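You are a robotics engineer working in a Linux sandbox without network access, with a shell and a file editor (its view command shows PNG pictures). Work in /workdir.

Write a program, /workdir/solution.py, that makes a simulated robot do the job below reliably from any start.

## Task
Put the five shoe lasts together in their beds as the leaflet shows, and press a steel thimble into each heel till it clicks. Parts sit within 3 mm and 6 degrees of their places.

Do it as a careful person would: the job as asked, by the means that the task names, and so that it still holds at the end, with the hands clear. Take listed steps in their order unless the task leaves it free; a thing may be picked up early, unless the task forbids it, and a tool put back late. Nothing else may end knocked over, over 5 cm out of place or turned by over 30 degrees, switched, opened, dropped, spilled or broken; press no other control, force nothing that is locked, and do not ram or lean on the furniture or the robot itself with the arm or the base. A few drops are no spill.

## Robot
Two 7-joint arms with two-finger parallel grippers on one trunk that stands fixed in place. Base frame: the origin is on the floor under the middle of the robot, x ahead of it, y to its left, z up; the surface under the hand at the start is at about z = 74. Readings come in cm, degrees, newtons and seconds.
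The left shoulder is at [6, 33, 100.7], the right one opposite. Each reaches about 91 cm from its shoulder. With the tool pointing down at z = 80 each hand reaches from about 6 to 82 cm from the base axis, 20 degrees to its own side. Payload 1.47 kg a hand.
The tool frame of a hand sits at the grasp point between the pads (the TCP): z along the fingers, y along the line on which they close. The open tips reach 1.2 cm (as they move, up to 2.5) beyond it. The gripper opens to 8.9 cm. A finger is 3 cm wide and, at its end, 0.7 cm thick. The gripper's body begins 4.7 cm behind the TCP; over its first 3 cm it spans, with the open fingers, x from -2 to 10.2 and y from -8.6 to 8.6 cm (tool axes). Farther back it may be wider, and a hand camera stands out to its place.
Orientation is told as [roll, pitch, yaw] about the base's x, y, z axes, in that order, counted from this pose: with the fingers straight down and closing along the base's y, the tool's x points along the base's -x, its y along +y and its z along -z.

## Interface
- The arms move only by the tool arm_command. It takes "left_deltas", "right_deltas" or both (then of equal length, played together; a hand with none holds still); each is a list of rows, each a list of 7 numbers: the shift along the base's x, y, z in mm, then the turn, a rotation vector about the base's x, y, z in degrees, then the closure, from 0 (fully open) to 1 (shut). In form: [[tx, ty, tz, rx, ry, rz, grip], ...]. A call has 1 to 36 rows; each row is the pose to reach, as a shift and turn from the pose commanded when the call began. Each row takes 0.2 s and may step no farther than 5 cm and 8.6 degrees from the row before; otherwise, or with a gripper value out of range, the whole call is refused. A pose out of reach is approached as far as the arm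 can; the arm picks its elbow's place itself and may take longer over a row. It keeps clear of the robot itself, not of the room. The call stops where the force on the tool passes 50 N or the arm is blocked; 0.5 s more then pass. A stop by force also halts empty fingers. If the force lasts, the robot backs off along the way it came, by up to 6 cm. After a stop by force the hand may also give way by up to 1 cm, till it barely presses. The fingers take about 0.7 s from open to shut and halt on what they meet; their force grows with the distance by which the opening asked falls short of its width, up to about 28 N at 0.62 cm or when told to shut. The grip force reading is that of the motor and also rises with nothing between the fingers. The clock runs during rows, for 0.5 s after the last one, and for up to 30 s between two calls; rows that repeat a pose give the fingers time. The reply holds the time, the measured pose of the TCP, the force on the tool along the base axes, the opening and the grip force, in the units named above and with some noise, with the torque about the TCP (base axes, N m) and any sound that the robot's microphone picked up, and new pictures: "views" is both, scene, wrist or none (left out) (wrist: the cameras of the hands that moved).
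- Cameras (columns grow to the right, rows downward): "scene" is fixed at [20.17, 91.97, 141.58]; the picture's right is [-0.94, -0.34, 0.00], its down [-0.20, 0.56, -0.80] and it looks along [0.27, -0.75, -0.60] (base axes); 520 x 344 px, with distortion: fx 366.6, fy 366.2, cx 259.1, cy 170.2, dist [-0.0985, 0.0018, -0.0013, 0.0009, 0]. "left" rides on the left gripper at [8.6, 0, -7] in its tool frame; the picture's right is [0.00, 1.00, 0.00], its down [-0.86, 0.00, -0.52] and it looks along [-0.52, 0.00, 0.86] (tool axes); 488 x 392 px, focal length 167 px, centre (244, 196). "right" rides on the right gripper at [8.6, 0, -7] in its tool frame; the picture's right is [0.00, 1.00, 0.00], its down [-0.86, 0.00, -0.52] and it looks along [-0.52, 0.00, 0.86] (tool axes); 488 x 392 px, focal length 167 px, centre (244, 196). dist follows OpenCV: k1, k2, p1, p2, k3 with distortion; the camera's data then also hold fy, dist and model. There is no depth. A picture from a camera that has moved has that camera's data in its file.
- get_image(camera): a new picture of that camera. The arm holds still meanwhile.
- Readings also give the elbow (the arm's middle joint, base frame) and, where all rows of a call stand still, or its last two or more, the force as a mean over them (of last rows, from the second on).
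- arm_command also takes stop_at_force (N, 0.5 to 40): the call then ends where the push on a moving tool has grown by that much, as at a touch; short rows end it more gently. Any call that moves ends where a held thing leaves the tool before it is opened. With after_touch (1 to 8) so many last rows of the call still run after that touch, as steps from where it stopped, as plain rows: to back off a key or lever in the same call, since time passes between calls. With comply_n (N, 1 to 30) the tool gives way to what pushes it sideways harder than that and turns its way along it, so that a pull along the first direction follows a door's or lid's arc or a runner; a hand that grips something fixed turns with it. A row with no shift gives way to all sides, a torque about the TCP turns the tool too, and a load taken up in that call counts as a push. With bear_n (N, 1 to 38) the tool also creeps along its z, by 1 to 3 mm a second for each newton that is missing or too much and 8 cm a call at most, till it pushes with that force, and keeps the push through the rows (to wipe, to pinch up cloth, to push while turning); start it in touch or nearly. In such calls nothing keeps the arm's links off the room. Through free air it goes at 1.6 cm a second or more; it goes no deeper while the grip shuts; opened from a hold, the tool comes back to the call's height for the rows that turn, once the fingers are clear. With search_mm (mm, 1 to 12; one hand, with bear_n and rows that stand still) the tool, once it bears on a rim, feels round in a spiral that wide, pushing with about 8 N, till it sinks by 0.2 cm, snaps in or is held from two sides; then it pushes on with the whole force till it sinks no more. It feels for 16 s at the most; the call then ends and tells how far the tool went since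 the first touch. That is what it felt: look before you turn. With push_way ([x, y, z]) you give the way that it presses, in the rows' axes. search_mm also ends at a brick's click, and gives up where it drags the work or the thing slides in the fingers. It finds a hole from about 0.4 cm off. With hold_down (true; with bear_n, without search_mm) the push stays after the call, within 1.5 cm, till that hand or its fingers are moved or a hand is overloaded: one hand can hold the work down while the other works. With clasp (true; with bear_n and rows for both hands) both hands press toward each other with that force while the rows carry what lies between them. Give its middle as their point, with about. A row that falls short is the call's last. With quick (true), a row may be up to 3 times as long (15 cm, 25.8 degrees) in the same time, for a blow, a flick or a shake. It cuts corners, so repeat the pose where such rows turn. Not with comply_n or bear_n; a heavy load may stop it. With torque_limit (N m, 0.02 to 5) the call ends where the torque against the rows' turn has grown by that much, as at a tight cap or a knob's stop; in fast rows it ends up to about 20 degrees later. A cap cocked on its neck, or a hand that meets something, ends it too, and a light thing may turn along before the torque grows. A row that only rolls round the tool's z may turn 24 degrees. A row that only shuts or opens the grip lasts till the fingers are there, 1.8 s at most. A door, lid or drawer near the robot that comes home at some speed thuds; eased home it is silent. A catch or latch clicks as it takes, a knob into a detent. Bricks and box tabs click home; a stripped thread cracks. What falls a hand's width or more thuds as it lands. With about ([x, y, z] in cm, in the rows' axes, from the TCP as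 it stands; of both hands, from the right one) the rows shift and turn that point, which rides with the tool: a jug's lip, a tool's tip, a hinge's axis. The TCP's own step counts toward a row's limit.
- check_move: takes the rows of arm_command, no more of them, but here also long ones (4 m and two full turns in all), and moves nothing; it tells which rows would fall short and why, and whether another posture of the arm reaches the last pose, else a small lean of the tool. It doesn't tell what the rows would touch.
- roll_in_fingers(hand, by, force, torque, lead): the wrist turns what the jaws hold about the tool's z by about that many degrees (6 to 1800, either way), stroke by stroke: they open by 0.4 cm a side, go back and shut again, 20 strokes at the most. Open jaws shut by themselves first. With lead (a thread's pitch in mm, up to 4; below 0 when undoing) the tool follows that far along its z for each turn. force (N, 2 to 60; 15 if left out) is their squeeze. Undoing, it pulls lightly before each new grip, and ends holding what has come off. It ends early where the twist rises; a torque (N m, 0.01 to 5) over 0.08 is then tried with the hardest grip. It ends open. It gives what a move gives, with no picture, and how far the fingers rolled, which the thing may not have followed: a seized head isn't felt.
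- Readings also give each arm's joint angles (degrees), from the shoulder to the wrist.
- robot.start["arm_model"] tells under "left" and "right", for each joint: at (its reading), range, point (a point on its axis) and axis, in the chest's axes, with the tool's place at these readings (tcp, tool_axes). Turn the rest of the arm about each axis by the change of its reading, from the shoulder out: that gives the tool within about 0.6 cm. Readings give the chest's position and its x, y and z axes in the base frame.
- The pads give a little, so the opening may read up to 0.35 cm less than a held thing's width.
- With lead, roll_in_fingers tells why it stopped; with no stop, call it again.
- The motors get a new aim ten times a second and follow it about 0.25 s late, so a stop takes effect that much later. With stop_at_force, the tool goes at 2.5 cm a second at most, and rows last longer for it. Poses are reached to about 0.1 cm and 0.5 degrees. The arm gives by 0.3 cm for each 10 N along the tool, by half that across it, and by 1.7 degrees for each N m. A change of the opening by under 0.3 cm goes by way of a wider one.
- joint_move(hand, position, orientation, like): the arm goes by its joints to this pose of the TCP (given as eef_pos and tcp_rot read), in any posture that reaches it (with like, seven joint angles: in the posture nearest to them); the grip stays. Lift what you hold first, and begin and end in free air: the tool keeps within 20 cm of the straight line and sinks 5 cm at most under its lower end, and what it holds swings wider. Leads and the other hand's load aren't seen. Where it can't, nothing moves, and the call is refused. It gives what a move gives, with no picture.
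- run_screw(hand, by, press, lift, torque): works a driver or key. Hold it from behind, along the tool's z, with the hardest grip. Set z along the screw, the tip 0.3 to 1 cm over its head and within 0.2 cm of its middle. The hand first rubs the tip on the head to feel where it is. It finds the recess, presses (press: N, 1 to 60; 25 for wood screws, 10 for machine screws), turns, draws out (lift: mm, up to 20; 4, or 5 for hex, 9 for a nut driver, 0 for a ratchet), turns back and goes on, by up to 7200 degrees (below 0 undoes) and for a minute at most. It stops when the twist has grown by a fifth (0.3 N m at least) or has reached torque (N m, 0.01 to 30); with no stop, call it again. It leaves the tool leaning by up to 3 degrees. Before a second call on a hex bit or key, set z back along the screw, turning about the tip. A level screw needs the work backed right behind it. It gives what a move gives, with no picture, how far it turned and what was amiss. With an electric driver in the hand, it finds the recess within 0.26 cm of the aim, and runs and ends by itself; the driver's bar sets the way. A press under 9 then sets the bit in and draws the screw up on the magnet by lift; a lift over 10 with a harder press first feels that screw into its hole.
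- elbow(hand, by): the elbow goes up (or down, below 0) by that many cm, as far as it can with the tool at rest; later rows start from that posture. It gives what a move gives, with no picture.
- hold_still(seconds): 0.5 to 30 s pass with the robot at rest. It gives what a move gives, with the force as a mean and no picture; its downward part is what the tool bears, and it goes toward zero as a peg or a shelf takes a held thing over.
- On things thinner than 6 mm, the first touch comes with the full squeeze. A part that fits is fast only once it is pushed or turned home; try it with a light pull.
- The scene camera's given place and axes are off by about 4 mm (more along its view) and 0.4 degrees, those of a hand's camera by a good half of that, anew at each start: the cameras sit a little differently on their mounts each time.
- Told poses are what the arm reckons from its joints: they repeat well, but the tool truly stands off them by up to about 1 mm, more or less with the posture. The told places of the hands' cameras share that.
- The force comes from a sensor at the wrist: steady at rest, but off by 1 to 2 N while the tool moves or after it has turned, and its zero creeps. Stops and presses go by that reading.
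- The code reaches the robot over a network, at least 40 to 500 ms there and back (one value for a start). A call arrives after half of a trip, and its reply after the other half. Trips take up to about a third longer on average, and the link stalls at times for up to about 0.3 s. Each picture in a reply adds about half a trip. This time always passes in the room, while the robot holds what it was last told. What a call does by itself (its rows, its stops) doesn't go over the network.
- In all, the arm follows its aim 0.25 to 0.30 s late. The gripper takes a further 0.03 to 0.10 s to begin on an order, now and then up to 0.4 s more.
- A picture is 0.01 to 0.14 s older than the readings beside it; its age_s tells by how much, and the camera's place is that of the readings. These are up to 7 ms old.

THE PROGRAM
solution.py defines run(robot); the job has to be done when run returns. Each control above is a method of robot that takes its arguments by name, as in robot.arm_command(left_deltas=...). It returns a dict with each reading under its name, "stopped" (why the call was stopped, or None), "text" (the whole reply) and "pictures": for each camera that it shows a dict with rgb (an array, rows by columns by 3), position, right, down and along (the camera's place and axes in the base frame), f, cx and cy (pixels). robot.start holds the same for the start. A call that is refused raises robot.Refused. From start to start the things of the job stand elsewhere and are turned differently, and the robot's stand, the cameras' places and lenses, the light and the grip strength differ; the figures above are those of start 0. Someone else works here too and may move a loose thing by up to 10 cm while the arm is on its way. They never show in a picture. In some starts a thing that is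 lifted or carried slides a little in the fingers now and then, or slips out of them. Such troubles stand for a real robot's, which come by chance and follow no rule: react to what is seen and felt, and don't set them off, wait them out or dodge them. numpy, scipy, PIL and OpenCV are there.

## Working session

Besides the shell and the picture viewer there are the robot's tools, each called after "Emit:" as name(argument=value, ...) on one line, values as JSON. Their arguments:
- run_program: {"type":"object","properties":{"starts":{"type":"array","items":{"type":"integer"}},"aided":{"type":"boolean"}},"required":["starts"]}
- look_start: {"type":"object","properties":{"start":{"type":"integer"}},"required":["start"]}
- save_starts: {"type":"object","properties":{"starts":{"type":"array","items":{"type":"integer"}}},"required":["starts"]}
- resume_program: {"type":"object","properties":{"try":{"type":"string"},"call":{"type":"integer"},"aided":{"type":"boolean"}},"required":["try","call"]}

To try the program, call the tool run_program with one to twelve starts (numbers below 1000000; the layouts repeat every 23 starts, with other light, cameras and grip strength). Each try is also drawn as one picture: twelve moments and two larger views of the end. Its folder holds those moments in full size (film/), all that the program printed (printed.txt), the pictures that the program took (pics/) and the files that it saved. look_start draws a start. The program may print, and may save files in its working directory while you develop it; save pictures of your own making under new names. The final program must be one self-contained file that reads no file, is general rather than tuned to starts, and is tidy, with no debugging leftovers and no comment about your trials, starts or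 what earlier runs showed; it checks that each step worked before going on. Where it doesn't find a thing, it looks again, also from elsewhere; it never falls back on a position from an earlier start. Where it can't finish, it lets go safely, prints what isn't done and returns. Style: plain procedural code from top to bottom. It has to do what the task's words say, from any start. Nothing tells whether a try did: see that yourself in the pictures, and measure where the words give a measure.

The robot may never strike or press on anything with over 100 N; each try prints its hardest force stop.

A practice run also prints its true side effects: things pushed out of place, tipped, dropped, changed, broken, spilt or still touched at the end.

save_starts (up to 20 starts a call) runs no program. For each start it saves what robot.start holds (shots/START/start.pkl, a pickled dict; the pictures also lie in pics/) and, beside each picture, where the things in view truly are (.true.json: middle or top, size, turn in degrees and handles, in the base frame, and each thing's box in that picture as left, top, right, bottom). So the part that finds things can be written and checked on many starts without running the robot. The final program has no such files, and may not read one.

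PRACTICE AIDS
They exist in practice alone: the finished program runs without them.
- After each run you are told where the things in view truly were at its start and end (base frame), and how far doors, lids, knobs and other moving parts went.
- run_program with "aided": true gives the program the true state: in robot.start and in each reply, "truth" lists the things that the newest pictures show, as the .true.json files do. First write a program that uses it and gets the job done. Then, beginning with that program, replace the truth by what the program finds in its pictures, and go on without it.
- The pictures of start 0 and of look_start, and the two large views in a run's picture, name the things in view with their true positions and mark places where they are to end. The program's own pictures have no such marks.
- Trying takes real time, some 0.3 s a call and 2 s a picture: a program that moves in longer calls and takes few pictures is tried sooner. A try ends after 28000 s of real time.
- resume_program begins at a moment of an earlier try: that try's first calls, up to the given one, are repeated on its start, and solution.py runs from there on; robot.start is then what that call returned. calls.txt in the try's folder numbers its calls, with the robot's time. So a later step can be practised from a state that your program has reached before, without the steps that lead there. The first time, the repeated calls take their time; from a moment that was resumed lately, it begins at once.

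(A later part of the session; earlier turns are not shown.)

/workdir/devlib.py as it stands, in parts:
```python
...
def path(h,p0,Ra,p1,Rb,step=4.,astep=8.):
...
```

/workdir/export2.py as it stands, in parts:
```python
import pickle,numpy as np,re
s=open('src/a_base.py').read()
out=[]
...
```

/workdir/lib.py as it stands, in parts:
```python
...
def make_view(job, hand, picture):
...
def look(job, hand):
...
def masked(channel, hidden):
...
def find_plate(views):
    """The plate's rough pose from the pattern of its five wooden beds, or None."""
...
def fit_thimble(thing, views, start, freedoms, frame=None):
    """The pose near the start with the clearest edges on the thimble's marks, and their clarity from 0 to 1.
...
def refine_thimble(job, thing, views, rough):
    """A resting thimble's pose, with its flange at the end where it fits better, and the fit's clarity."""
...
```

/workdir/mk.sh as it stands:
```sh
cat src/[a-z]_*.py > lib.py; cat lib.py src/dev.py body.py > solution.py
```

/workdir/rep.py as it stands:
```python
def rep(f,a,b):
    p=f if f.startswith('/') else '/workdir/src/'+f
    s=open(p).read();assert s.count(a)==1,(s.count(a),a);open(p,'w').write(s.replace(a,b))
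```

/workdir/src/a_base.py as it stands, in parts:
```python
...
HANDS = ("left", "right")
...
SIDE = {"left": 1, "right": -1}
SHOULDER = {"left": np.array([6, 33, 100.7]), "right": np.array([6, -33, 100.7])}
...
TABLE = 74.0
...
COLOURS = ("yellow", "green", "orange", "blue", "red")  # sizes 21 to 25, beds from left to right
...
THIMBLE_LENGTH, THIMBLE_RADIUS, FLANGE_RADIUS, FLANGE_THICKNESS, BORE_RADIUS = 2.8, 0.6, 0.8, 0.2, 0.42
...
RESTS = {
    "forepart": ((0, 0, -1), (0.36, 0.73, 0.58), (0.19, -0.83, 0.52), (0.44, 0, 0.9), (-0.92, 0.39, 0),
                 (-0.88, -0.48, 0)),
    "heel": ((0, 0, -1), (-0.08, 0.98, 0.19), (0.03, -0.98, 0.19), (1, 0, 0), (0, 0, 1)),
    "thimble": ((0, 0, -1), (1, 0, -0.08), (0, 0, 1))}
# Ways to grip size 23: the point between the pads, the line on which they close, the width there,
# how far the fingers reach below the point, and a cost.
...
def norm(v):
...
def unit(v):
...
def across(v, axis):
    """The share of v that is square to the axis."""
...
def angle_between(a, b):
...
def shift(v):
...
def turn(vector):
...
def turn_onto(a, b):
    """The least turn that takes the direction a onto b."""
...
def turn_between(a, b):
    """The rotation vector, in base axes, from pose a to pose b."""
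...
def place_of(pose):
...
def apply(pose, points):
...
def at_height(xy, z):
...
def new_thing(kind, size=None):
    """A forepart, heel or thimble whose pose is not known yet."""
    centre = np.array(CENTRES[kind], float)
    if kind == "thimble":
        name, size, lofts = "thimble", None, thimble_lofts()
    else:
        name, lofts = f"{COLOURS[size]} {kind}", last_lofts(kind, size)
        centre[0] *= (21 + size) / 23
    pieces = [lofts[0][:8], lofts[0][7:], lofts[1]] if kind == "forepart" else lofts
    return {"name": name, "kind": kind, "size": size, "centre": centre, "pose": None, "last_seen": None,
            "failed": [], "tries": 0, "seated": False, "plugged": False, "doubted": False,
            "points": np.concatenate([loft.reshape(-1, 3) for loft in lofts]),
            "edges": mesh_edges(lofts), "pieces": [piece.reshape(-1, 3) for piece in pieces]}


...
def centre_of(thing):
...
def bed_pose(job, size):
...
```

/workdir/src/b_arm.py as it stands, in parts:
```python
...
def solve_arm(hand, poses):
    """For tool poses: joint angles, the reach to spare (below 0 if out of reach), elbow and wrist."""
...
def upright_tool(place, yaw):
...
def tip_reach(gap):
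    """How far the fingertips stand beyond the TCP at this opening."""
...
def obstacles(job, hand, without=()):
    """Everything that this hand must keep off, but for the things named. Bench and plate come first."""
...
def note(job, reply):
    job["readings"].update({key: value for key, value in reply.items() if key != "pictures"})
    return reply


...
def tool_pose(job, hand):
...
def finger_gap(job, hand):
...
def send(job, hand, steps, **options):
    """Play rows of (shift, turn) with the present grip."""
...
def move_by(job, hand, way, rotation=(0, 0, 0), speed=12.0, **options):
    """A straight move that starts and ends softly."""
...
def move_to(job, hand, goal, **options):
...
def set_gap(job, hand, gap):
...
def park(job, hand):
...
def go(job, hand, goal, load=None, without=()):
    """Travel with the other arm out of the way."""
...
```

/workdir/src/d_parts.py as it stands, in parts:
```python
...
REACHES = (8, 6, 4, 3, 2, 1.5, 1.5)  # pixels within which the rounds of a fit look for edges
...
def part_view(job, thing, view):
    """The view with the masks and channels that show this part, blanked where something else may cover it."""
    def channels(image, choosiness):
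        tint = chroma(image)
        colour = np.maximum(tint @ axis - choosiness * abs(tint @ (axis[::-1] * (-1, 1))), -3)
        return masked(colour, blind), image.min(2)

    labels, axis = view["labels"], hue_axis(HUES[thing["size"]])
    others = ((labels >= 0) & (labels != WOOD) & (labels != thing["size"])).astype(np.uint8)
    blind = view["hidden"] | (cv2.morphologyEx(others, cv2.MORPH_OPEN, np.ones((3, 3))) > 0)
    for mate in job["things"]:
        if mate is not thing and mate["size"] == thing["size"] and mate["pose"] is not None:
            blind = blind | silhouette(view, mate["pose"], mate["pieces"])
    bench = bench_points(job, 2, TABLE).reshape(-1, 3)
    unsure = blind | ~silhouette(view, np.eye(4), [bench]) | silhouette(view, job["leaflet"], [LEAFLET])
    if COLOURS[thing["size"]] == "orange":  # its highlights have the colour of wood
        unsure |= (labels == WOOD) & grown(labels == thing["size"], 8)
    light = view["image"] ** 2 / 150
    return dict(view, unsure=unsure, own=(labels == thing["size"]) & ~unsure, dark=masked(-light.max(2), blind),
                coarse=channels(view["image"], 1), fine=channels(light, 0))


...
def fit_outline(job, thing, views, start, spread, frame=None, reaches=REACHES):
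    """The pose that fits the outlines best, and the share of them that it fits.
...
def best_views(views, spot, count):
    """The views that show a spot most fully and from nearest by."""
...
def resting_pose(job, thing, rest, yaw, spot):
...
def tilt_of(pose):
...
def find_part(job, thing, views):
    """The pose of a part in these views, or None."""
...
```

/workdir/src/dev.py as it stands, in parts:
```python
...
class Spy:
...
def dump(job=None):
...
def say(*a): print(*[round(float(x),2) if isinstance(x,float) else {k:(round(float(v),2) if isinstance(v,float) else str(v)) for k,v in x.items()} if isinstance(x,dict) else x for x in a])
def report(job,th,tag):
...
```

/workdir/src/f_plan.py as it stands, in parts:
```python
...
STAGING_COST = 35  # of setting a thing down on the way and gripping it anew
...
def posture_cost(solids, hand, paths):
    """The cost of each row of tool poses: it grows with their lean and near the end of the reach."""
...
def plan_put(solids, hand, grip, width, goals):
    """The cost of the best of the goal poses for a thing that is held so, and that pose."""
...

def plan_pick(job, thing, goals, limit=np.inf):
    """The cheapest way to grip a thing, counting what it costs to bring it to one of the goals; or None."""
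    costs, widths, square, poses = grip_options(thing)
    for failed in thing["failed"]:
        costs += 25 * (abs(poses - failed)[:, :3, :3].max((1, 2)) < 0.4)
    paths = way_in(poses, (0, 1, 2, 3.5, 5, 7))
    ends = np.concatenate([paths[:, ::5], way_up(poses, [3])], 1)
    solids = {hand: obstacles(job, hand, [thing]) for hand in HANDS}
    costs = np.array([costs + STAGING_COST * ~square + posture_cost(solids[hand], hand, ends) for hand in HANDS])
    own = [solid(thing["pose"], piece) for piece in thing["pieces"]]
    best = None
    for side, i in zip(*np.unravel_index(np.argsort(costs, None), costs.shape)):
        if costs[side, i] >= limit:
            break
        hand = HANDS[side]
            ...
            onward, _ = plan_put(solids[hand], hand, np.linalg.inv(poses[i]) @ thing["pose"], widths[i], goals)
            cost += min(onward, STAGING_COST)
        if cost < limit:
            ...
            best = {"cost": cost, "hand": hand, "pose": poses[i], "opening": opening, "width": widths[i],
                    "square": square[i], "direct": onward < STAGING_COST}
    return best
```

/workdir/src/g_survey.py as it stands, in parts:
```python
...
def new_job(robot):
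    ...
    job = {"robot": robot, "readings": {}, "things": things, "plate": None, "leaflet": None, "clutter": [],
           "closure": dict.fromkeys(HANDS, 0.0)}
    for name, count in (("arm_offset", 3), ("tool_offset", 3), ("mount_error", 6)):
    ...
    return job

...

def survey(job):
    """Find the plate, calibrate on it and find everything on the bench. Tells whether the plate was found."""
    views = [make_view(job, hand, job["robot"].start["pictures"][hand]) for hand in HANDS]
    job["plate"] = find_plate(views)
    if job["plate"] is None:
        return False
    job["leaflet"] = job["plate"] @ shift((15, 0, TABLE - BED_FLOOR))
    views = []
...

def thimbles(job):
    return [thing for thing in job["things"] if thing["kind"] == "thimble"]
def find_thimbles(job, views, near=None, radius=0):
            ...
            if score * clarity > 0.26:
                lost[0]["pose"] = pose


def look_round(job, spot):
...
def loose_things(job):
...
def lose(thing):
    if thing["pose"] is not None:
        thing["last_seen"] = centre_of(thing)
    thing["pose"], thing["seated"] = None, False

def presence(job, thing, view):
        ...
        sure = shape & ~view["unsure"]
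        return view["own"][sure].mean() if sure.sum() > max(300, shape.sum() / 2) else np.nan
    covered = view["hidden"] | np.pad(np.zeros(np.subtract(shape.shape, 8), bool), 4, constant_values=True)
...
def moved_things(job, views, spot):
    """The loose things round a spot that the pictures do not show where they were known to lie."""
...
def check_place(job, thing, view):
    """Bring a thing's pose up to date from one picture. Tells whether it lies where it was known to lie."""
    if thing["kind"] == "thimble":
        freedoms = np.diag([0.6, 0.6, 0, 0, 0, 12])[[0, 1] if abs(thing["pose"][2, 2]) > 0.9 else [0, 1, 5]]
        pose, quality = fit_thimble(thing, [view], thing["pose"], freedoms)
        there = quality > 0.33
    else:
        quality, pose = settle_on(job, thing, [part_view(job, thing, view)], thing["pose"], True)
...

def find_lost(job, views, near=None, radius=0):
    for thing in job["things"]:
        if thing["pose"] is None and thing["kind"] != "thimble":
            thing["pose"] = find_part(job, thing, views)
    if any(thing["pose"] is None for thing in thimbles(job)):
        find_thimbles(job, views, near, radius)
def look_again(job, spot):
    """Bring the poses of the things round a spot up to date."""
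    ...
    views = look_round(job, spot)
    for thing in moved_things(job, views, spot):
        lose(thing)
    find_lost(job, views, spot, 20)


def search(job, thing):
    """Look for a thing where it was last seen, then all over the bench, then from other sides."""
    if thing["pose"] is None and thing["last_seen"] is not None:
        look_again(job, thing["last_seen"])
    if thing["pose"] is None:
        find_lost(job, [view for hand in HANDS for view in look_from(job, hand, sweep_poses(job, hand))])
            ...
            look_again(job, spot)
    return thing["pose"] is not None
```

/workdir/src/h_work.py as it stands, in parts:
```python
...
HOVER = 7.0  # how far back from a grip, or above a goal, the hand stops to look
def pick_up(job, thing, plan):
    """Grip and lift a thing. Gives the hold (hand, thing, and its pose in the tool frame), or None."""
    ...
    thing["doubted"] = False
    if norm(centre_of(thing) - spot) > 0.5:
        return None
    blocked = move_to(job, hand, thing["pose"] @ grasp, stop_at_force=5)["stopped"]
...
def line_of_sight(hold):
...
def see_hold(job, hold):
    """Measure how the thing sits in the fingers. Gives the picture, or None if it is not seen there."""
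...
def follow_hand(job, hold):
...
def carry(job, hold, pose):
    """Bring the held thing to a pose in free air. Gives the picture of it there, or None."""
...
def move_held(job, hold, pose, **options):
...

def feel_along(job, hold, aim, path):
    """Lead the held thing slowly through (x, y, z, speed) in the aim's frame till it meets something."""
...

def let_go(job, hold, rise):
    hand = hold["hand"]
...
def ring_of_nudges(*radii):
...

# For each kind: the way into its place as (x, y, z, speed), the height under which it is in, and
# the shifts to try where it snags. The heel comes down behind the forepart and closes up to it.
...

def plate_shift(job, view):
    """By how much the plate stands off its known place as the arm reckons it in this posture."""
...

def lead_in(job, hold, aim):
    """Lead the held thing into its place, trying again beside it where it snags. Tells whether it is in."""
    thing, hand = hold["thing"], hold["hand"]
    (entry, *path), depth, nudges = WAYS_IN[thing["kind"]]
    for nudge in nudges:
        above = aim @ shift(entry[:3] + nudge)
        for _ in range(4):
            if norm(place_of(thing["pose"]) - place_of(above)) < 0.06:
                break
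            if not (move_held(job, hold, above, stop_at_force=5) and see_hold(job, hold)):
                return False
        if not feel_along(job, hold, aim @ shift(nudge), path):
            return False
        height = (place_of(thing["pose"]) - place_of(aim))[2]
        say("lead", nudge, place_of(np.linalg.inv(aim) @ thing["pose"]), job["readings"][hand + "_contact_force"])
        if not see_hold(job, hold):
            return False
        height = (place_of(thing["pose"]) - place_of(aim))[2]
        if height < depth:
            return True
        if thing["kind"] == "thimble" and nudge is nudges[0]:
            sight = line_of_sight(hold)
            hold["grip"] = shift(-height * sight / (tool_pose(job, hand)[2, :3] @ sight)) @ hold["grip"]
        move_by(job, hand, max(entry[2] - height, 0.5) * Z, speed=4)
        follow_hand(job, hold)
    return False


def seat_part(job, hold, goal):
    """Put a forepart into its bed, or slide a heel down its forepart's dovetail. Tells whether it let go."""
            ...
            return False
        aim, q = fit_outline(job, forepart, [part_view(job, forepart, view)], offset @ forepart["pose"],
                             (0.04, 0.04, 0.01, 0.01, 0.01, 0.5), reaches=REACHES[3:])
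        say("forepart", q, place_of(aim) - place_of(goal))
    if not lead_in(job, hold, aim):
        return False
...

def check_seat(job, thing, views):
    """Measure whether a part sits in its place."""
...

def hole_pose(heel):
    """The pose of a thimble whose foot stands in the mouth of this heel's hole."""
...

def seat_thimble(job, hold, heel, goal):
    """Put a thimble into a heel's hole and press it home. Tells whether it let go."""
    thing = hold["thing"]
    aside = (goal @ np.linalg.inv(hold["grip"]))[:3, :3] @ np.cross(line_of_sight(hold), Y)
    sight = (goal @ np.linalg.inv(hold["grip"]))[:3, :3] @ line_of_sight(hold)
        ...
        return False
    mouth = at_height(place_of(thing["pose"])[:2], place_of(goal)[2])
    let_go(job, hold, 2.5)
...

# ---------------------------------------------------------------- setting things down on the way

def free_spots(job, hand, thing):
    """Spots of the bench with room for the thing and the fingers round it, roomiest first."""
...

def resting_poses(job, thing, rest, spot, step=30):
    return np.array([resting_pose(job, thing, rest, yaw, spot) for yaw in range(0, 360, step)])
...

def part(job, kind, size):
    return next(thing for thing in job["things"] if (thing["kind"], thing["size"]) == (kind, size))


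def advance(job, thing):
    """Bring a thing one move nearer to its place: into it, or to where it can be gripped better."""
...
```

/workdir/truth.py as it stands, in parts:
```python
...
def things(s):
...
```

View /workdir/v/a.png

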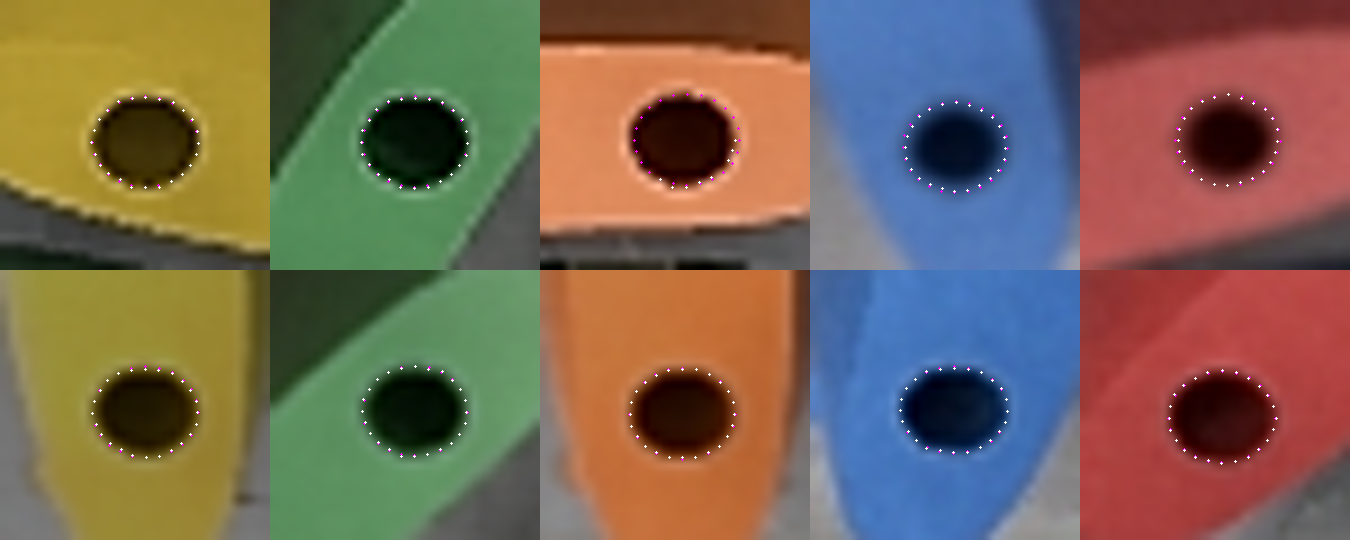

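```bash
cd /workdir && cp -r src src_v1 && cat > e1.py <<'EOF'
from rep import rep
import re
rep('d_parts.py','dark=masked(-light.max(2), blind),\n                coarse=channels(view["image"], 1), fine=channels(light, 0))',
 '\n                dark=masked(-light.max(2), view["hidden"]), coarse=channels(view["image"], 1), fine=channels(light, 0))')
rep('d_parts.py','& ~unsure, \n','& ~unsure,\n')
rep('g_survey.py','''        return view["own"][sure].mean() if''','''        return (view["own"] | (view["coarse"][0] > 14))[sure].mean() if''')
rep('b_arm.py','''    job["readings"].update({key: value for key, value in reply.items() if key != "pictures"})
''','''    job["readings"].update({key: value for key, value in reply.items() if key != "pictures"})
    job["clicks"] += any(sound in str(reply.get("heard")) for sound in ("snap", "click"))
''')
rep('g_survey.py','''           "closure": dict.fromkeys(HANDS, 0.0)}''','''           "closure": dict.fromkeys(HANDS, 0.0), "clicks": 0}''')
rep('f_plan.py','''def plan_pick(job, thing, goals, limit=np.inf):
''','''def plan_pick(job, thing, goals, limit=np.inf, staging_cost=STAGING_COST):
''')
rep('f_plan.py','''    costs = np.array([costs + STAGING_COST * ~square + posture_cost(solids[hand], hand, ends) for hand in HANDS])
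''','''    costs[~square] += staging_cost
    costs = np.array([costs + posture_cost(solids[hand], hand, ends) for hand in HANDS])
''')
rep('f_plan.py','min(onward, STAGING_COST)','min(onward, staging_cost)')
rep('f_plan.py','onward < STAGING_COST','onward < staging_cost')

# survey
rep('g_survey.py','''def survey(job):
    """Find the plate, calibrate on it and find everything on the bench. Tells whether the plate was found."""
    views = [make_view(job, hand, job["robot"].start["pictures"][hand]) for hand in HANDS]
    job["plate"] = find_plate(views)
    if job["plate"] is None:
        return False
''','''def overviews(job):
    """Yields pairs of pictures of the bench: those of the start, then others from high above it."""
    yield [make_view(job, hand, job["robot"].start["pictures"][hand]) for hand in HANDS]
    for ahead, aside in ((40, 22), (52, 18)):
        for hand in HANDS:
            move_by(job, hand, (ahead, SIDE[hand] * aside, TABLE + 32) - place_of(tool_pose(job, hand)))
        yield [look(job, hand) for hand in HANDS]


def survey(job, overview):
    """Find the plate, calibrate on it and find everything on the bench. Tells whether the plate was found."""
    job["plate"] = find_plate(overview)
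    if job["plate"] is None:
        return False
''')
rep('g_survey.py','''        freedoms = np.diag([0.6, 0.6, 0, 0, 0, 12])[[0, 1] if abs(thing["pose"][2, 2]) > 0.9 else [0, 1, 5]]
        pose, quality = fit_thimble(thing, [view], thing["pose"], freedoms)
        there = quality > 0.33
''','''        if abs(thing["pose"][2, 2]) > 0.9:
            pose, quality = fit_thimble(thing, [view], thing["pose"], np.diag([0.6, 0.6, 0, 0, 0, 0])[:2])
        else:
            pose, quality = refine_thimble(job, thing, [view], thing["pose"])
            say("ends", np.array(thing["quality"]))
        there = quality > 0.33
''')
rep('g_survey.py','''def find_lost(job, views, near=None, radius=0):
    for thing in job["things"]:
        if thing["pose"] is None and thing["kind"] != "thimble":
            thing["pose"] = find_part(job, thing, views)
''','''def in_its_place(job, thing, pose):
    goal = bed_pose(job, thing["size"])
    return norm(apply(pose - goal, thing["centre"])) < 0.3 and norm(turn_between(goal, pose)) < 6


def check_seat(job, thing, views):
    """Measure whether a part that was put into its bed sits in its place. One view does not tell its height."""
    views = [part_view(job, thing, view) for view in views]
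    goal = bed_pose(job, thing["size"])
    level, quality = fit_outline(job, thing, views, goal, (0.3, 0.3, 0.01, 0.01, 0.01, 3))
    pose = level
    if len(views) > 1:
        pose, quality = fit_outline(job, thing, views, goal, (0.3, 0.3, 0.1, 1, 1, 3))
    say("seat", thing["name"], len(views), quality, apply(pose - goal, thing["centre"]), turn_between(goal, pose))
    if quality > 0.4 and in_its_place(job, thing, pose):
        thing["pose"], thing["seated"] = level, True
    else:
        lose(thing)


def find_lost(job, views, near=None, radius=0):
    for thing in job["things"]:
        if thing["pose"] is None and thing["kind"] != "thimble":
            thing["pose"] = find_part(job, thing, views)
            thing["seated"] = thing["pose"] is not None and in_its_place(job, thing, thing["pose"])
            report(job, thing, "found")
''')
rep('g_survey.py','''    for thing in moved_things(job, views, spot):
        lose(thing)
    find_lost''','''    for thing in moved_things(job, views, spot):
        say("MOVED", thing["name"])
        lose(thing)
    for thing in job["things"]:
        if thing["seated"] and thing["kind"] != "thimble" and norm(centre_of(thing) - spot) < 12:
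            if len(best_views(views, centre_of(thing), 3)) > 1:
                check_seat(job, thing, views)
    find_lost''')
rep('g_survey.py','''                lost[0]["pose"] = pose
''','''                lost[0]["pose"] = pose
                say("thimble", score, clarity, np.array(lost[0]["quality"]), centre_of(lost[0]), pose[:3, 2])
''')

s=open('src/h_work.py').read()
def cut(a,b,new=''):
    global s
    i=s.index(a);j=s.index(b,i) if b else len(s)
    s=s[:i]+new+s[j:]
cut('def check_seat','def hole_pose')
cut('def feel_along','def let_go','''def feel_along(job, hold, aim, path, force=3.5):
    """Lead the held thing slowly through (x, y, z, speed) in the aim's frame till it meets something."""
    rows, start = [np.zeros((1, 3))], place_of(hold["thing"]["pose"])
    for *point, speed in path:
        way = apply(aim, point) - start
        rows.append(np.linspace(rows[-1][-1], way, int(norm(way - rows[-1][-1]) / (0.2 * speed)) + 2)[1:])
    rows = np.concatenate(rows[1:])
    rows = rows[np.linspace(0, len(rows) - 1, min(len(rows), 36)).round().astype(int)]
    send(job, hold["hand"], np.c_[rows, 0 * rows], stop_at_force=force)
    return follow_hand(job, hold)


def height_over(thing, pose):
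    return apply(thing["pose"] - pose, thing["centre"])[2]


''')
cut('# For each kind: the way into','def plate_shift','''# For each kind: the way into its place as (x, y, z, speed), the force that ends it, the height under which
# it is in, and the shifts to try where it snags. The heel comes down behind the forepart and closes up to it.
WAYS_IN = {
    "forepart": (((0, 0, 1.2, 0), (0, 0, -0.25, 0.6)), 3.5, 0.22, ring_of_nudges(0.25)),
    "heel": (((-0.25, 0, 6, 0), (-0.25, 0, 5.1, 0.7), (-0.05, 0, 4.5, 0.5), (0, 0, 0.7, 1.4), (0, 0, -0.25, 0.7)),
             4.5, 0.25, ring_of_nudges(0.2)),
    "thimble": (((0, 0, 0.6, 0), (0, 0, -0.4, 0.45), (0, 0, -1.1, 0.6)), 6.5, -0.6, ring_of_nudges(0.15, 0.3))}


''')
cut('def lead_in','def seat_part','''def lead_in(job, hold, aim):
    """Lead the held thing into its place, trying again beside it where it snags. Tells whether it is in."""
    thing, hand = hold["thing"], hold["hand"]
    (entry, *path), force, depth, nudges = WAYS_IN[thing["kind"]]
    for nudge in nudges:
        above = aim @ shift(entry[:3] + nudge)
        for _ in range(3):
            apart = norm(place_of(thing["pose"]) - place_of(above))
            if apart < 0.06:
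                break
            if not (move_held(job, hold, above, stop_at_force=5) and (apart < 0.25 or see_hold(job, hold))):
                return False
        if not (feel_along(job, hold, aim @ shift(nudge), path, force) and see_hold(job, hold)):
            return False
        height = height_over(thing, aim)
        say("lead", nudge, place_of(np.linalg.inv(aim) @ thing["pose"]), height)
        if height < depth:
            return True
        if thing["kind"] == "thimble" and nudge is nudges[0] and abs(height) > 0.2:
            sight = line_of_sight(hold)  # the touch tells the slip along it, which the camera cannot
            hold["grip"] = shift(-height * sight / (tool_pose(job, hand)[2, :3] @ sight)) @ hold["grip"]
        move_by(job, hand, max(entry[2] - height, 0.5) * Z, speed=4)
        follow_hand(job, hold)
    return False


''')
cut('        aim, q = fit_outline','    if not lead_in(job, hold, aim)','''        aim, _ = fit_outline(job, forepart, [part_view(job, forepart, view)], offset @ forepart["pose"],
                             (0.04, 0.04, 0.01, 0.01, 0.01, 0.5), reaches=REACHES[3:])
''')
cut('    mouth = at_height(place_of(thing','# ---------------------------------------------------------------- setting things','''    mouth, clicks = at_height(place_of(thing["pose"])[:2], place_of(goal)[2]), job["clicks"]
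    let_go(job, hold, 2.5)
    thing["pose"] = goal @ shift((FLANGE_THICKNESS - THIMBLE_LENGTH) * Z)
    height = press_home(job, hold["hand"], mouth)
    if job["clicks"] > clicks or height > FLANGE_THICKNESS:
        thing["seated"] = heel["plugged"] = True
        heel["clicked"] = job["clicks"] > clicks
    else:
        lose(thing)
    return True


def press_home(job, hand, mouth):
    """Press on a hole with shut fingertips, ever harder, till it clicks. Gives the height at which they bore."""
    place, here = mouth + (tip_reach(0) + 2.2) * Z, tool_pose(job, hand)
    pose = shift(place) @ turn_onto(here[:3, 2], -Z) @ shift(-place_of(here)) @ here
    if norm(turn_between(here, pose)) > 15 or solve_arm(hand, pose)[1] < 3 or norm(place - place_of(here)) > 5:
        hand = min(HANDS, key=lambda arm: norm(mouth - SHOULDER[arm]))
        poses = upright_tool(place, np.arange(0, 360, 15)[:, None])
        pose = poses[np.argmin(abs(solve_arm(hand, poses)[0][:, 6]))]
        if not go(job, hand, pose):
            return np.inf
    set_gap(job, hand, 0)
    clicks = job["clicks"]
    move_to(job, hand, pose)
    move_by(job, hand, -1.3 * Z, speed=1.5, stop_at_force=4)
    for force in (8, 14, 22, 32):
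        send(job, hand, np.zeros((8, 6)), bear_n=force)
        say("press", force, place_of(tool_pose(job, hand)) - mouth - tip_reach(0) * Z, job["readings"][hand + "_contact_force"])
        if job["clicks"] > clicks:
            break
    height = place_of(tool_pose(job, hand))[2] - tip_reach(0) - mouth[2]
    move_by(job, hand, 4 * Z, speed=6)
    return height


''')
cut('def resting_poses','','''def resting_poses(job, thing, rest, spot):
    return np.array([resting_pose(job, thing, rest, yaw, spot) for yaw in range(0, 360, 30)])


def better_rests(thing):
    """The directions to turn down, best first, so that the thing comes to lie upright or nearer to it."""
    down, tilt = -thing["pose"][2, :3], tilt_of(thing["pose"])
    leans = [np.radians(lean) for lean in (0, 12, 24, 36) if lean <= min(tilt / 2, SAFE_LEAN[thing["kind"]])]
    rests = [unit(across(down, Z)) * np.sin(lean) - Z * np.cos(lean) for lean in leans]
    return rests + [rest for rest in RESTS[thing["kind"]][1:] if angle_between(np.array(rest), -Z) < tilt - 25]


def plan_righting(job, thing):
    """A grip with which a thing that has tipped over can be stood up, or turned part of the way; or None."""
    spots = [spot for hand in HANDS for spot in free_spots(job, hand, thing)[:2]]
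    for rest in better_rests(thing) if spots else ():
        goals = np.concatenate([resting_poses(job, thing, rest, spot) for spot in spots])
        plan = plan_pick(job, thing, goals, staging_cost=np.inf)
        if plan:
            return plan
    return None


def plan_staging(job, hold, goals, taken):
    """Where to set the held thing down so that it can be gripped anew for one of the goals; or None."""
    hand, thing = hold["hand"], hold["thing"]
    solids, held = obstacles(job, hand, [thing]), thing["pose"]
    spots = [spot for spot in free_spots(job, hand, thing) if all(norm(spot - other) > 9 for other in taken)]
    least, best = np.inf, None
    for rest in better_rests(thing) + [-held[2, :3]]:
        for spot in spots:
            poses = resting_poses(job, thing, rest, spot)
            for half in (poses[:6], poses[6:]):
                cost, thing["pose"] = plan_put(solids, hand, hold["grip"], finger_gap(job, hand), half)
                if least > 25 and cost < least:
                    plan = plan_pick(job, thing, goals, least - cost)
                    if plan:
                        least, best = cost + plan["cost"], thing["pose"]
        if best is not None:
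            break
    thing["pose"] = held
    say("staging", least, None if best is None else (place_of(best), best[:3, 2]))
    return best


def set_down(job, hold, goals, taken=()):
    """Set the held thing on the bench, away from the spots that are taken, to be found and gripped anew."""
    thing, hand = hold["thing"], hold["hand"]
    for attempt in range(3):
        if not follow_hand(job, hold):
            say("LOST", thing["name"], place_of(tool_pose(job, hand)))
            break
        pose = plan_staging(job, hold, goals, taken)
        if pose is not None:
            carry(job, hold, shift(HOVER * Z) @ pose)
            if norm(across(place_of(thing["pose"] - pose), Z)) < 3 and follow_hand(job, hold):
                move_held(job, hold, shift(Z) @ pose, stop_at_force=5)
        drop = apply(thing["pose"], thing["points"])[:, 2].min() - TABLE
        if not (follow_hand(job, hold)
                and feel_along(job, hold, shift(place_of(thing["pose"])), [(0, 0, -drop - 0.4, 0.5)])):
            continue
        if pose is not None and attempt < 2 and height_over(thing, pose) > 1:
            taken = [*taken, centre_of(thing)]
            move_by(job, hand, 3 * Z, speed=6)
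            continue
        let_go(job, hold, HOVER)
        if pose is not None:
            thing["pose"] = pose
            if check_place(job, thing, look(job, hand)):
                report(job, thing, "staged")
                return
        break
    lose(thing)


# ---------------------------------------------------------------- the job

LEAFLET_ORDER = ("orange", "green", "yellow", "red", "blue")
TRIES = 14


def open_heel(job):
    return next((thing for thing in job["things"]
                 if thing["kind"] == "heel" and thing["seated"] and not thing["plugged"]), None)


def goals_of(job, thing):
    """The poses in which a thing may be let into its place."""
    if thing["kind"] != "thimble":
        return bed_pose(job, thing["size"])[None]
    heel = open_heel(job) or dict(part(job, "heel", 2), pose=bed_pose(job, 2))
    return hole_pose(heel) @ turn(np.outer(range(0, 360, 15), Z))


def make_room(job, thing, goals):
    """Set aside a loose thing that keeps the hand from this one or its place. Tells whether there is such a one."""
    spots = [centre_of(thing), place_of(goals[0])]
    least = (plan_pick(job, thing, goals) or {"cost": np.inf})["cost"]
    for other in loose_things(job):
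        if other is thing or other["pose"] is None or norm(spots - centre_of(other)).min() > 15:
            continue
        pose, other["pose"] = other["pose"], None
        helps = plan_pick(job, thing, goals, least - 10)
        other["pose"] = pose
        plan = helps and plan_pick(job, other, goals_of(job, other), staging_cost=0)
        if plan:
            say("ROOM", other["name"])
            hold = pick_up(job, other, plan)
            if hold:
                set_down(job, hold, goals_of(job, other), spots)
            return True
    return False


def advance(job, thing):
    """Bring a thing one move nearer to its place: into it, or to where it can be gripped better."""
    goals, tipped = goals_of(job, thing), tilt_of(thing["pose"]) > 35
    plan = (tipped and plan_righting(job, thing)) or plan_pick(job, thing, goals)
    if (plan is None or (thing["tries"] > 3 and not plan["direct"])) and make_room(job, thing, goals):
        return
    if plan is None:
        say("NO PLAN", thing["name"])
        lose(thing)
        return
    hold = pick_up(job, thing, plan)
    if hold is None:
        return
    hand = hold["hand"]
    _, goal = plan_put(obstacles(job, hand, [thing]), hand, hold["grip"], finger_gap(job, hand), goals)
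    if goal is None or tipped or not plan["square"]:
        set_down(job, hold, goals)
    elif not (seat_thimble if thing["kind"] == "thimble" else seat_part)(job, hold, goal):
        snagged = follow_hand(job, hold)
        set_down(job, hold, goals)
        if snagged:
            lose(thing)
            look_again(job, place_of(goal))


def next_thing(job):
    """The first thing in the leaflet's order that can be put in its place. Thimbles go from left to right."""
    foreparts, heels = ([part(job, kind, COLOURS.index(colour)) for colour in LEAFLET_ORDER]
                        for kind in ("forepart", "heel"))
    due = foreparts + [heel for heel, forepart in zip(heels, foreparts) if forepart["seated"]]
    if open_heel(job):
        due += sorted(thimbles(job), key=lambda thing: np.inf if thing["pose"] is None else -centre_of(thing)[1])
    return next((thing for thing in due if not thing["seated"] and thing["tries"] < TRIES), None)


def assemble(job):
    thing = next_thing(job)
    while thing is not None:
        if search(job, thing):
            thing["tries"] += 1
            if not thing["seated"]:
                advance(job, thing)
        else:
            thing["tries"] = TRIES
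        for lost in job["things"]:
            if lost["pose"] is None and lost["just_lost"]:
                lost["just_lost"] = False
                look_again(job, lost["last_seen"])
        thing = next_thing(job)


def inspect(job):
    """Look over the lasts, and press again where no click was heard."""
    for size in (3, 1):
        look_again(job, place_of(bed_pose(job, size)))
    for heel in job["things"]:
        if heel["seated"] and heel["plugged"] and not heel["clicked"]:
            clicks = job["clicks"]
            press_home(job, "left", place_of(hole_pose(heel)))
            heel["clicked"] = job["clicks"] > clicks


def undone(job):
    parts = [thing for thing in job["things"] if thing["kind"] != "thimble"]
    return ([f"the {thing['name']} is not in its bed" for thing in parts if not thing["seated"]]
            + [f"no thimble has clicked into the {thing['name']}" for thing in parts
               if thing["kind"] == "heel" and not thing["clicked"]])


def run(robot):
    job = new_job(robot)
    if any(survey(job, overview) for overview in overviews(job)):
        for _ in range(3):
            assemble(job)
            inspect(job)
            if next_thing(job) is None:
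                break
        for hand in HANDS:
            park(job, hand)
    else:
        print("The plate with the beds was not found.")
    print("Not done: " + "; ".join(undone(job)) if undone(job) else "All five lasts are together, with their thimbles.")
''')
s=s.replace('''def seat_thimble(job, hold, heel, goal):
    """Put a thimble into a heel's hole and press it home. Tells whether it let go."""
    thing = hold["thing"]
''','''def seat_thimble(job, hold, goal):
    """Put a thimble into a heel's hole and press it home. Tells whether it let go."""
    thing, heel = hold["thing"], open_heel(job)
''')
s=s.replace('''    if norm(centre_of(thing) - spot) > 0.5:
''','''    if norm(centre_of(thing) - spot) > 0.5 or norm(turn_between(plan["pose"], thing["pose"] @ grasp)) > 12:
''')
open('src/h_work.py','w').write(s)
rep('g_survey.py','''def thimbles(job):''','''def part(job, kind, size):
    return next(thing for thing in job["things"] if (thing["kind"], thing["size"]) == (kind, size))


def thimbles(job):''')
rep('g_survey.py','''        thing["last_seen"] = centre_of(thing)
''','''        thing["last_seen"], thing["just_lost"] = centre_of(thing), True
''')
rep('g_survey.py','''    """Look for a thing where it was last seen, then all over the bench, then from other sides."""
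    if thing["pose"] is None and thing["last_seen"] is not None:
        look_again(job, thing["last_seen"])
''','''    """Look for a lost thing all over the bench, then spot by spot from other sides. Tells whether it is found."""
''')
rep('a_base.py','''            "failed": [], "tries": 0, "seated": False, "plugged": False, "doubted": False,
''','''            "failed": [], "tries": 0, **dict.fromkeys(("seated", "plugged", "clicked", "doubted", "just_lost"), False),
''')
rep('a_base.py','''# Ways to grip size 23''','''SAFE_LEAN = {"forepart": 36, "heel": 24, "thimble": 0}  # from which the thing settles upright by itself
# Ways to grip size 23''')
EOF
python e1.py && cat > body.py <<'EOF'
_new_job=new_job;JOB=[]
def new_job(robot):
    JOB.append(_new_job(Spy(robot)));JOB[0]['tag']='sweep';return JOB[0]
_run=run
def run(robot):
    try:
        _run(robot)
    finally:
        job=JOB[0];dump(job);print(' '*1500)
        print('RESULT',undone(job),[t['tries'] for t in job['things']])
EOF
sh mk.sh && python -c "import solution" && python - <<'EOF'
import sys; sys.path.insert(0,'/workdir')
from truth import things
for s in (0,3,10): print([(t['name'],t['centre'],t['size']) for t in things(s) if 'last' not in t['name'] and 'steel' not in t['name']])
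EOF
```

```text
[('thimble block', [43.7, -2.5, 74.8], [25.0, 4.0, 1.6])]
[('thimble block', [52.5, 8.0, 74.8], [25.0, 4.0, 1.6])]
[('thimble block', [42.5, 3.0, 74.8], [25.0, 4.0, 1.6])]
```

```bash
cd /workdir && cat > e1.py <<'EOF'
from rep import rep
rep('g_survey.py','''        thing["last_seen"], thing["just_lost"] = centre_of(thing), True
''','''        thing["last_seen"] = centre_of(thing)
''')
rep('g_survey.py','''    """Look for a lost thing all over the bench, then spot by spot from other sides. Tells whether it is found."""
''','''    """Look for a lost thing where it was last seen, then all over the bench, then spot by spot from other sides."""
    if thing["pose"] is None and thing["last_seen"] is not None:
        look_again(job, thing["last_seen"])
''')
rep('g_survey.py','''    return thing["pose"] is not None
''','''    thing["missing"] = thing["pose"] is None
''')
rep('a_base.py','"just_lost"','"missing"')
s=open('src/h_work.py').read()
i=s.index('def assemble');j=s.index('def inspect')
s=s[:i]+'''def assemble(job):
    """Put things into their places for as long as there is one to be found and worth another try."""
    for thing in job["things"]:
        thing["missing"] = False
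    while True:
        for thing in job["things"]:
            if not thing["missing"]:
                search(job, thing)
        thing = next_thing(job)
        if thing is None:
            return
        thing["tries"] += 1
        if thing["pose"] is not None:
            advance(job, thing)


'''+s[j:]
s=s.replace('''if not thing["seated"] and thing["tries"] < TRIES), None)''','''if not (thing["seated"] or thing["missing"] or thing["tries"] >= TRIES)), None)''')
s=s.replace('''            if next_thing(job) is None:
                break''','''            if not undone(job):
                break''')
open('src/h_work.py','w').write(s)
EOF
python e1.py && sh mk.sh && python -c "import solution" && cat > lg.sh <<'EOF'
#!/bin/sh
# short log
for d in "$@"; do echo "== $d"; grep -v "shot.* \(held\|hover\|put\) \|^hold\|^plate\|^gap\|^check\|the force on the tool changed\|heard snap\|^hole\|^ *$" runs/$d/printed.txt | sed "s/{'cost': //; s/'hand': //; s/'opening': //; s/'width': //; s/'square': 'True', //; s/'direct': 'True'}//" | cut -c1-150; done
EOF
chmod +x lg.sh
```

```text
(no output)
```

Emit:
run_program(starts=[0,5], aided=true)

```text
start 0: the program crashed; ended at 529 s after 333 calls; force stops 0; side effects: none; picture: runs/013_start0/film.png
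truly, at the start (base frame, cm): yellow last forepart middle [74.2, 13.6, 76.7], turned -166.0 degrees; yellow last heel middle [64.8, -33.2, 76.8], turned 83.0 degrees; green last forepart middle [41.8, 48.5, 76.7], turned -148.0 degrees; green last heel middle [44.4, -25.2, 76.8], turned 121.0 degrees; orange last forepart middle [64.1, 49.5, 76.7], turned 71.0 degrees; orange last heel middle [80.5, -32.3, 76.8], turned 159.0 degrees; blue last forepart middle [57.4, 27.6, 76.7], turned -168.0 degrees; blue last heel middle [67.4, -21.8, 76.8], turned -171.0 degrees; red last forepart middle [60.2, 38.5, 76.7], turned -79.0 degrees; red last heel middle [53.8, -24.2, 76.8], turned 83.0 degrees; steel thimble middle [38.8, -1.5, 74.7], turned 96.0 degrees; steel thimble middle [39.2, 32.2, 75.4], turned 155.0 degrees; steel thimble middle [37.4, -6.0, 75.4], turned -29.0 degrees; steel thimble middle [40.2, 26.3, 75.4], turned -5.0 degrees; steel thimble middle [42.1, 15.9, 75.4], turned 168.0 degrees; thimble block middle [43.7, -2.5, 74.8], turned -88.0 degrees
truly, at the end (base frame, cm): yellow last forepart middle [61.0, 17.8, 77.9], turned -89.0 degrees; yellow last heel middle [54.2, 17.8, 78.0], turned -89.0 degrees; green last forepart middle [61.3, 10.5, 77.9], turned -90.0 degrees; green last heel middle [54.1, 10.5, 78.0], turned -89.0 degrees; orange last forepart middle [61.8, 3.1, 77.9], turned -89.0 degrees; orange last heel middle [54.4, 3.1, 78.0], turned -89.0 degrees; blue last forepart middle [62.2, -4.3, 77.9], turned -89.0 degrees; blue last heel middle [54.5, -4.4, 78.0], turned -89.0 degrees; red last forepart middle [62.9, -11.8, 77.9], turned -90.0 degrees; red last heel middle [54.8, -11.7, 78.0], turned -90.0 degrees; steel thimble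 middle [38.8, -1.5, 74.7], turned 96.0 degrees; steel thimble middle [37.4, -6.0, 75.4], turned -29.0 degrees; steel thimble middle [53.6, 10.4, 79.7], turned -104.0 degrees; steel thimble middle [53.7, 3.0, 79.7], turned 51.0 degrees; thimble block middle [43.7, -2.5, 74.8], turned -88.0 degrees; leaflet middle [90.8, 2.2, 87.3], turned -87.0 degrees
                                                                                                                                                                                                                                                                                                                                                                                                                                                                                                                                                                                                                                                                                                                                                                                                                                                                                                                                                                                                                                                                                                                                                                                                                                                                                                                                                                                                 
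RESULT ['no thimble has clicked into the blue heel', 'no thimble has clicked into the red heel'] [1, 1, 1, 1, 1, 1, 1, 1, 1, 1, 1, 0, 1, 1, 1]
Traceback (most recent call last):
  File "solution.py", line 1961, in run
    _run(robot)
    ~~~~^^^^^^^
  File "solution.py", line 1908, in run
    assemble(job)
    ~~~~~~~~^^^^^
  File "solution.py", line 1883, in assemble
    advance(job, thing)
    ~~~~~~~^^^^^^^^^^^^
  File "solution.py", line 1838, in advance
    plan = (tipped and plan_righting(job, thing)) or plan_pick(job, thing, goals)
                       ~~~~~~~~~~~~~^^^^^^^^^^^^
  File "solution.py", line 1738, in plan_righting
    plan = plan_pick(job, thing, goals, staging_cost=np.inf)
  File "solution.py", line 1181, in plan_pick
    costs[~square] += staging_cost
numpy._core._exceptions._UFuncOutputCastingError: Cannot cast ufunc 'add' output from dtype('float64') to dtype('int64') with casting rule 'same_kind'

start 5: the program crashed; ended at 704 s after 384 calls; force stops 1, the hardest at 54 N; side effects: none; picture: runs/013_start5/film.png
truly, at the start (base frame, cm): yellow last forepart middle [76.7, 47.5, 76.7], turned -52.0 degrees; yellow last heel middle [53.6, -13.7, 76.8], turned -149.0 degrees; green last forepart middle [54.9, 27.7, 76.7], turned -132.0 degrees; green last heel middle [89.3, -17.1, 76.8], turned -115.0 degrees; orange last forepart middle [53.5, 51.5, 76.7], turned 172.0 degrees; orange last heel middle [83.5, -3.8, 76.8], turned 118.0 degrees; blue last forepart middle [77.3, 34.3, 76.7], turned -46.0 degrees; blue last heel middle [66.1, -18.0, 76.8], turned -21.0 degrees; red last forepart middle [53.1, 39.7, 76.7], turned -105.0 degrees; red last heel middle [71.2, -31.0, 76.8], turned -125.0 degrees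; steel thimble middle [83.4, 15.1, 75.4], turned 56.0 degrees; steel thimble middle [63.0, 33.6, 75.4], turned 173.0 degrees; steel thimble middle [46.8, 0.5, 75.4], turned -108.0 degrees; steel thimble middle [56.6, 14.6, 74.7], turned 78.0 degrees; steel thimble middle [47.0, 20.2, 75.4], turned -3.0 degrees; thimble block middle [52.5, 8.0, 74.8], turned -90.0 degrees
truly, at the end (base frame, cm): yellow last forepart middle [70.8, 22.8, 77.9], turned -90.0 degrees; green last forepart middle [71.2, 15.4, 77.9], turned -90.0 degrees; green last heel middle [50.0, 32.0, 76.8], turned -87.0 degrees; orange last forepart middle [71.8, 8.1, 77.9], turned -90.0 degrees; orange last heel middle [64.4, 8.2, 78.0], turned -90.0 degrees; blue last forepart middle [72.2, 0.6, 77.9], turned -89.0 degrees; blue last heel middle [66.1, -18.0, 76.8], turned -21.0 degrees; red last forepart middle [72.7, -6.8, 77.9], turned -90.0 degrees; red last heel middle [71.2, -31.0, 76.8], turned -125.0 degrees; steel thimble middle [83.4, 15.1, 75.4], turned 56.0 degrees; steel thimble middle [63.0, 33.6, 75.4], turned 173.0 degrees; steel thimble middle [46.8, 0.5, 75.4], turned -108.0 degrees; steel thimble middle [56.6, 14.6, 74.7], turned 78.0 degrees; steel thimble middle [47.0, 20.2, 75.4], turned -3.0 degrees; thimble block middle [52.5, 8.0, 74.8], turned -90.0 degrees; cream jar middle [54.5, 64.5, 75.5], turned -90.0 degrees
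                                                                                                                                                                                                                                                                                                                                                                                                                                                                                                                                                                                                  
RESULT ['the yellow heel is not in its bed', 'the green heel is not in its bed', 'the blue heel is not in its bed', 'the red heel is not in its bed', 'no thimble has clicked into the yellow heel', 'no thimble has clicked into the green heel', 'no thimble has clicked into the orange heel', 'no thimble has clicked into the blue heel', 'no thimble has clicked into the red heel'] [1, 2, 1, 3, 2, 0, 1, 2, 0, 0, 0, 0, 0, 0, 0]
Traceback (most recent call last):
  File "solution.py", line 1961, in run
    _run(robot)
    ~~~~^^^^^^^
  File "solution.py", line 1908, in run
    assemble(job)
    ~~~~~~~~^^^^^
  File "solution.py", line 1877, in assemble
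    search(job, thing)
    ~~~~~~^^^^^^^^^^^^
  File "solution.py", line 1420, in search
    look_again(job, thing["last_seen"])
    ~~~~~~~~~~^^^^^^^^^^^^^^^^^^^^^^^^^
  File "solution.py", line 1414, in look_again
    find_lost(job, views, spot, 20)
    ~~~~~~~~~^^^^^^^^^^^^^^^^^^^^^^
  File "solution.py", line 1396, in find_lost
    thing["pose"] = find_part(job, thing, views)
                    ~~~~~~~~~^^^^^^^^^^^^^^^^^^^
  File "solution.py", line 910, in find_part
    for spot in colour_spots(job, views):
                ~~~~~~~~~~~~^^^^^^^^^^^^
  File "solution.py", line 866, in colour_spots
    count, patches, stats, _ = cv2.connectedComponentsWithStats((mean_seen(votes) > 0.6).astype(np.uint8))
                               ~~~~~~~~~~~~~~~~~~~~~~~~~~~~~~~~^^^^^^^^^^^^^^^^^^^^^^^^^^^^^^^^^^^^^^^^^^^
cv2.error: OpenCV(4.12.0) :-1: error: (-5:Bad argument) in function 'connectedComponentsWithStats'
> Overload resolution failed:
>  - image is not a numpy array, neither a scalar
>  - Expected Ptr<cv::UMat> for argument 'image'
```

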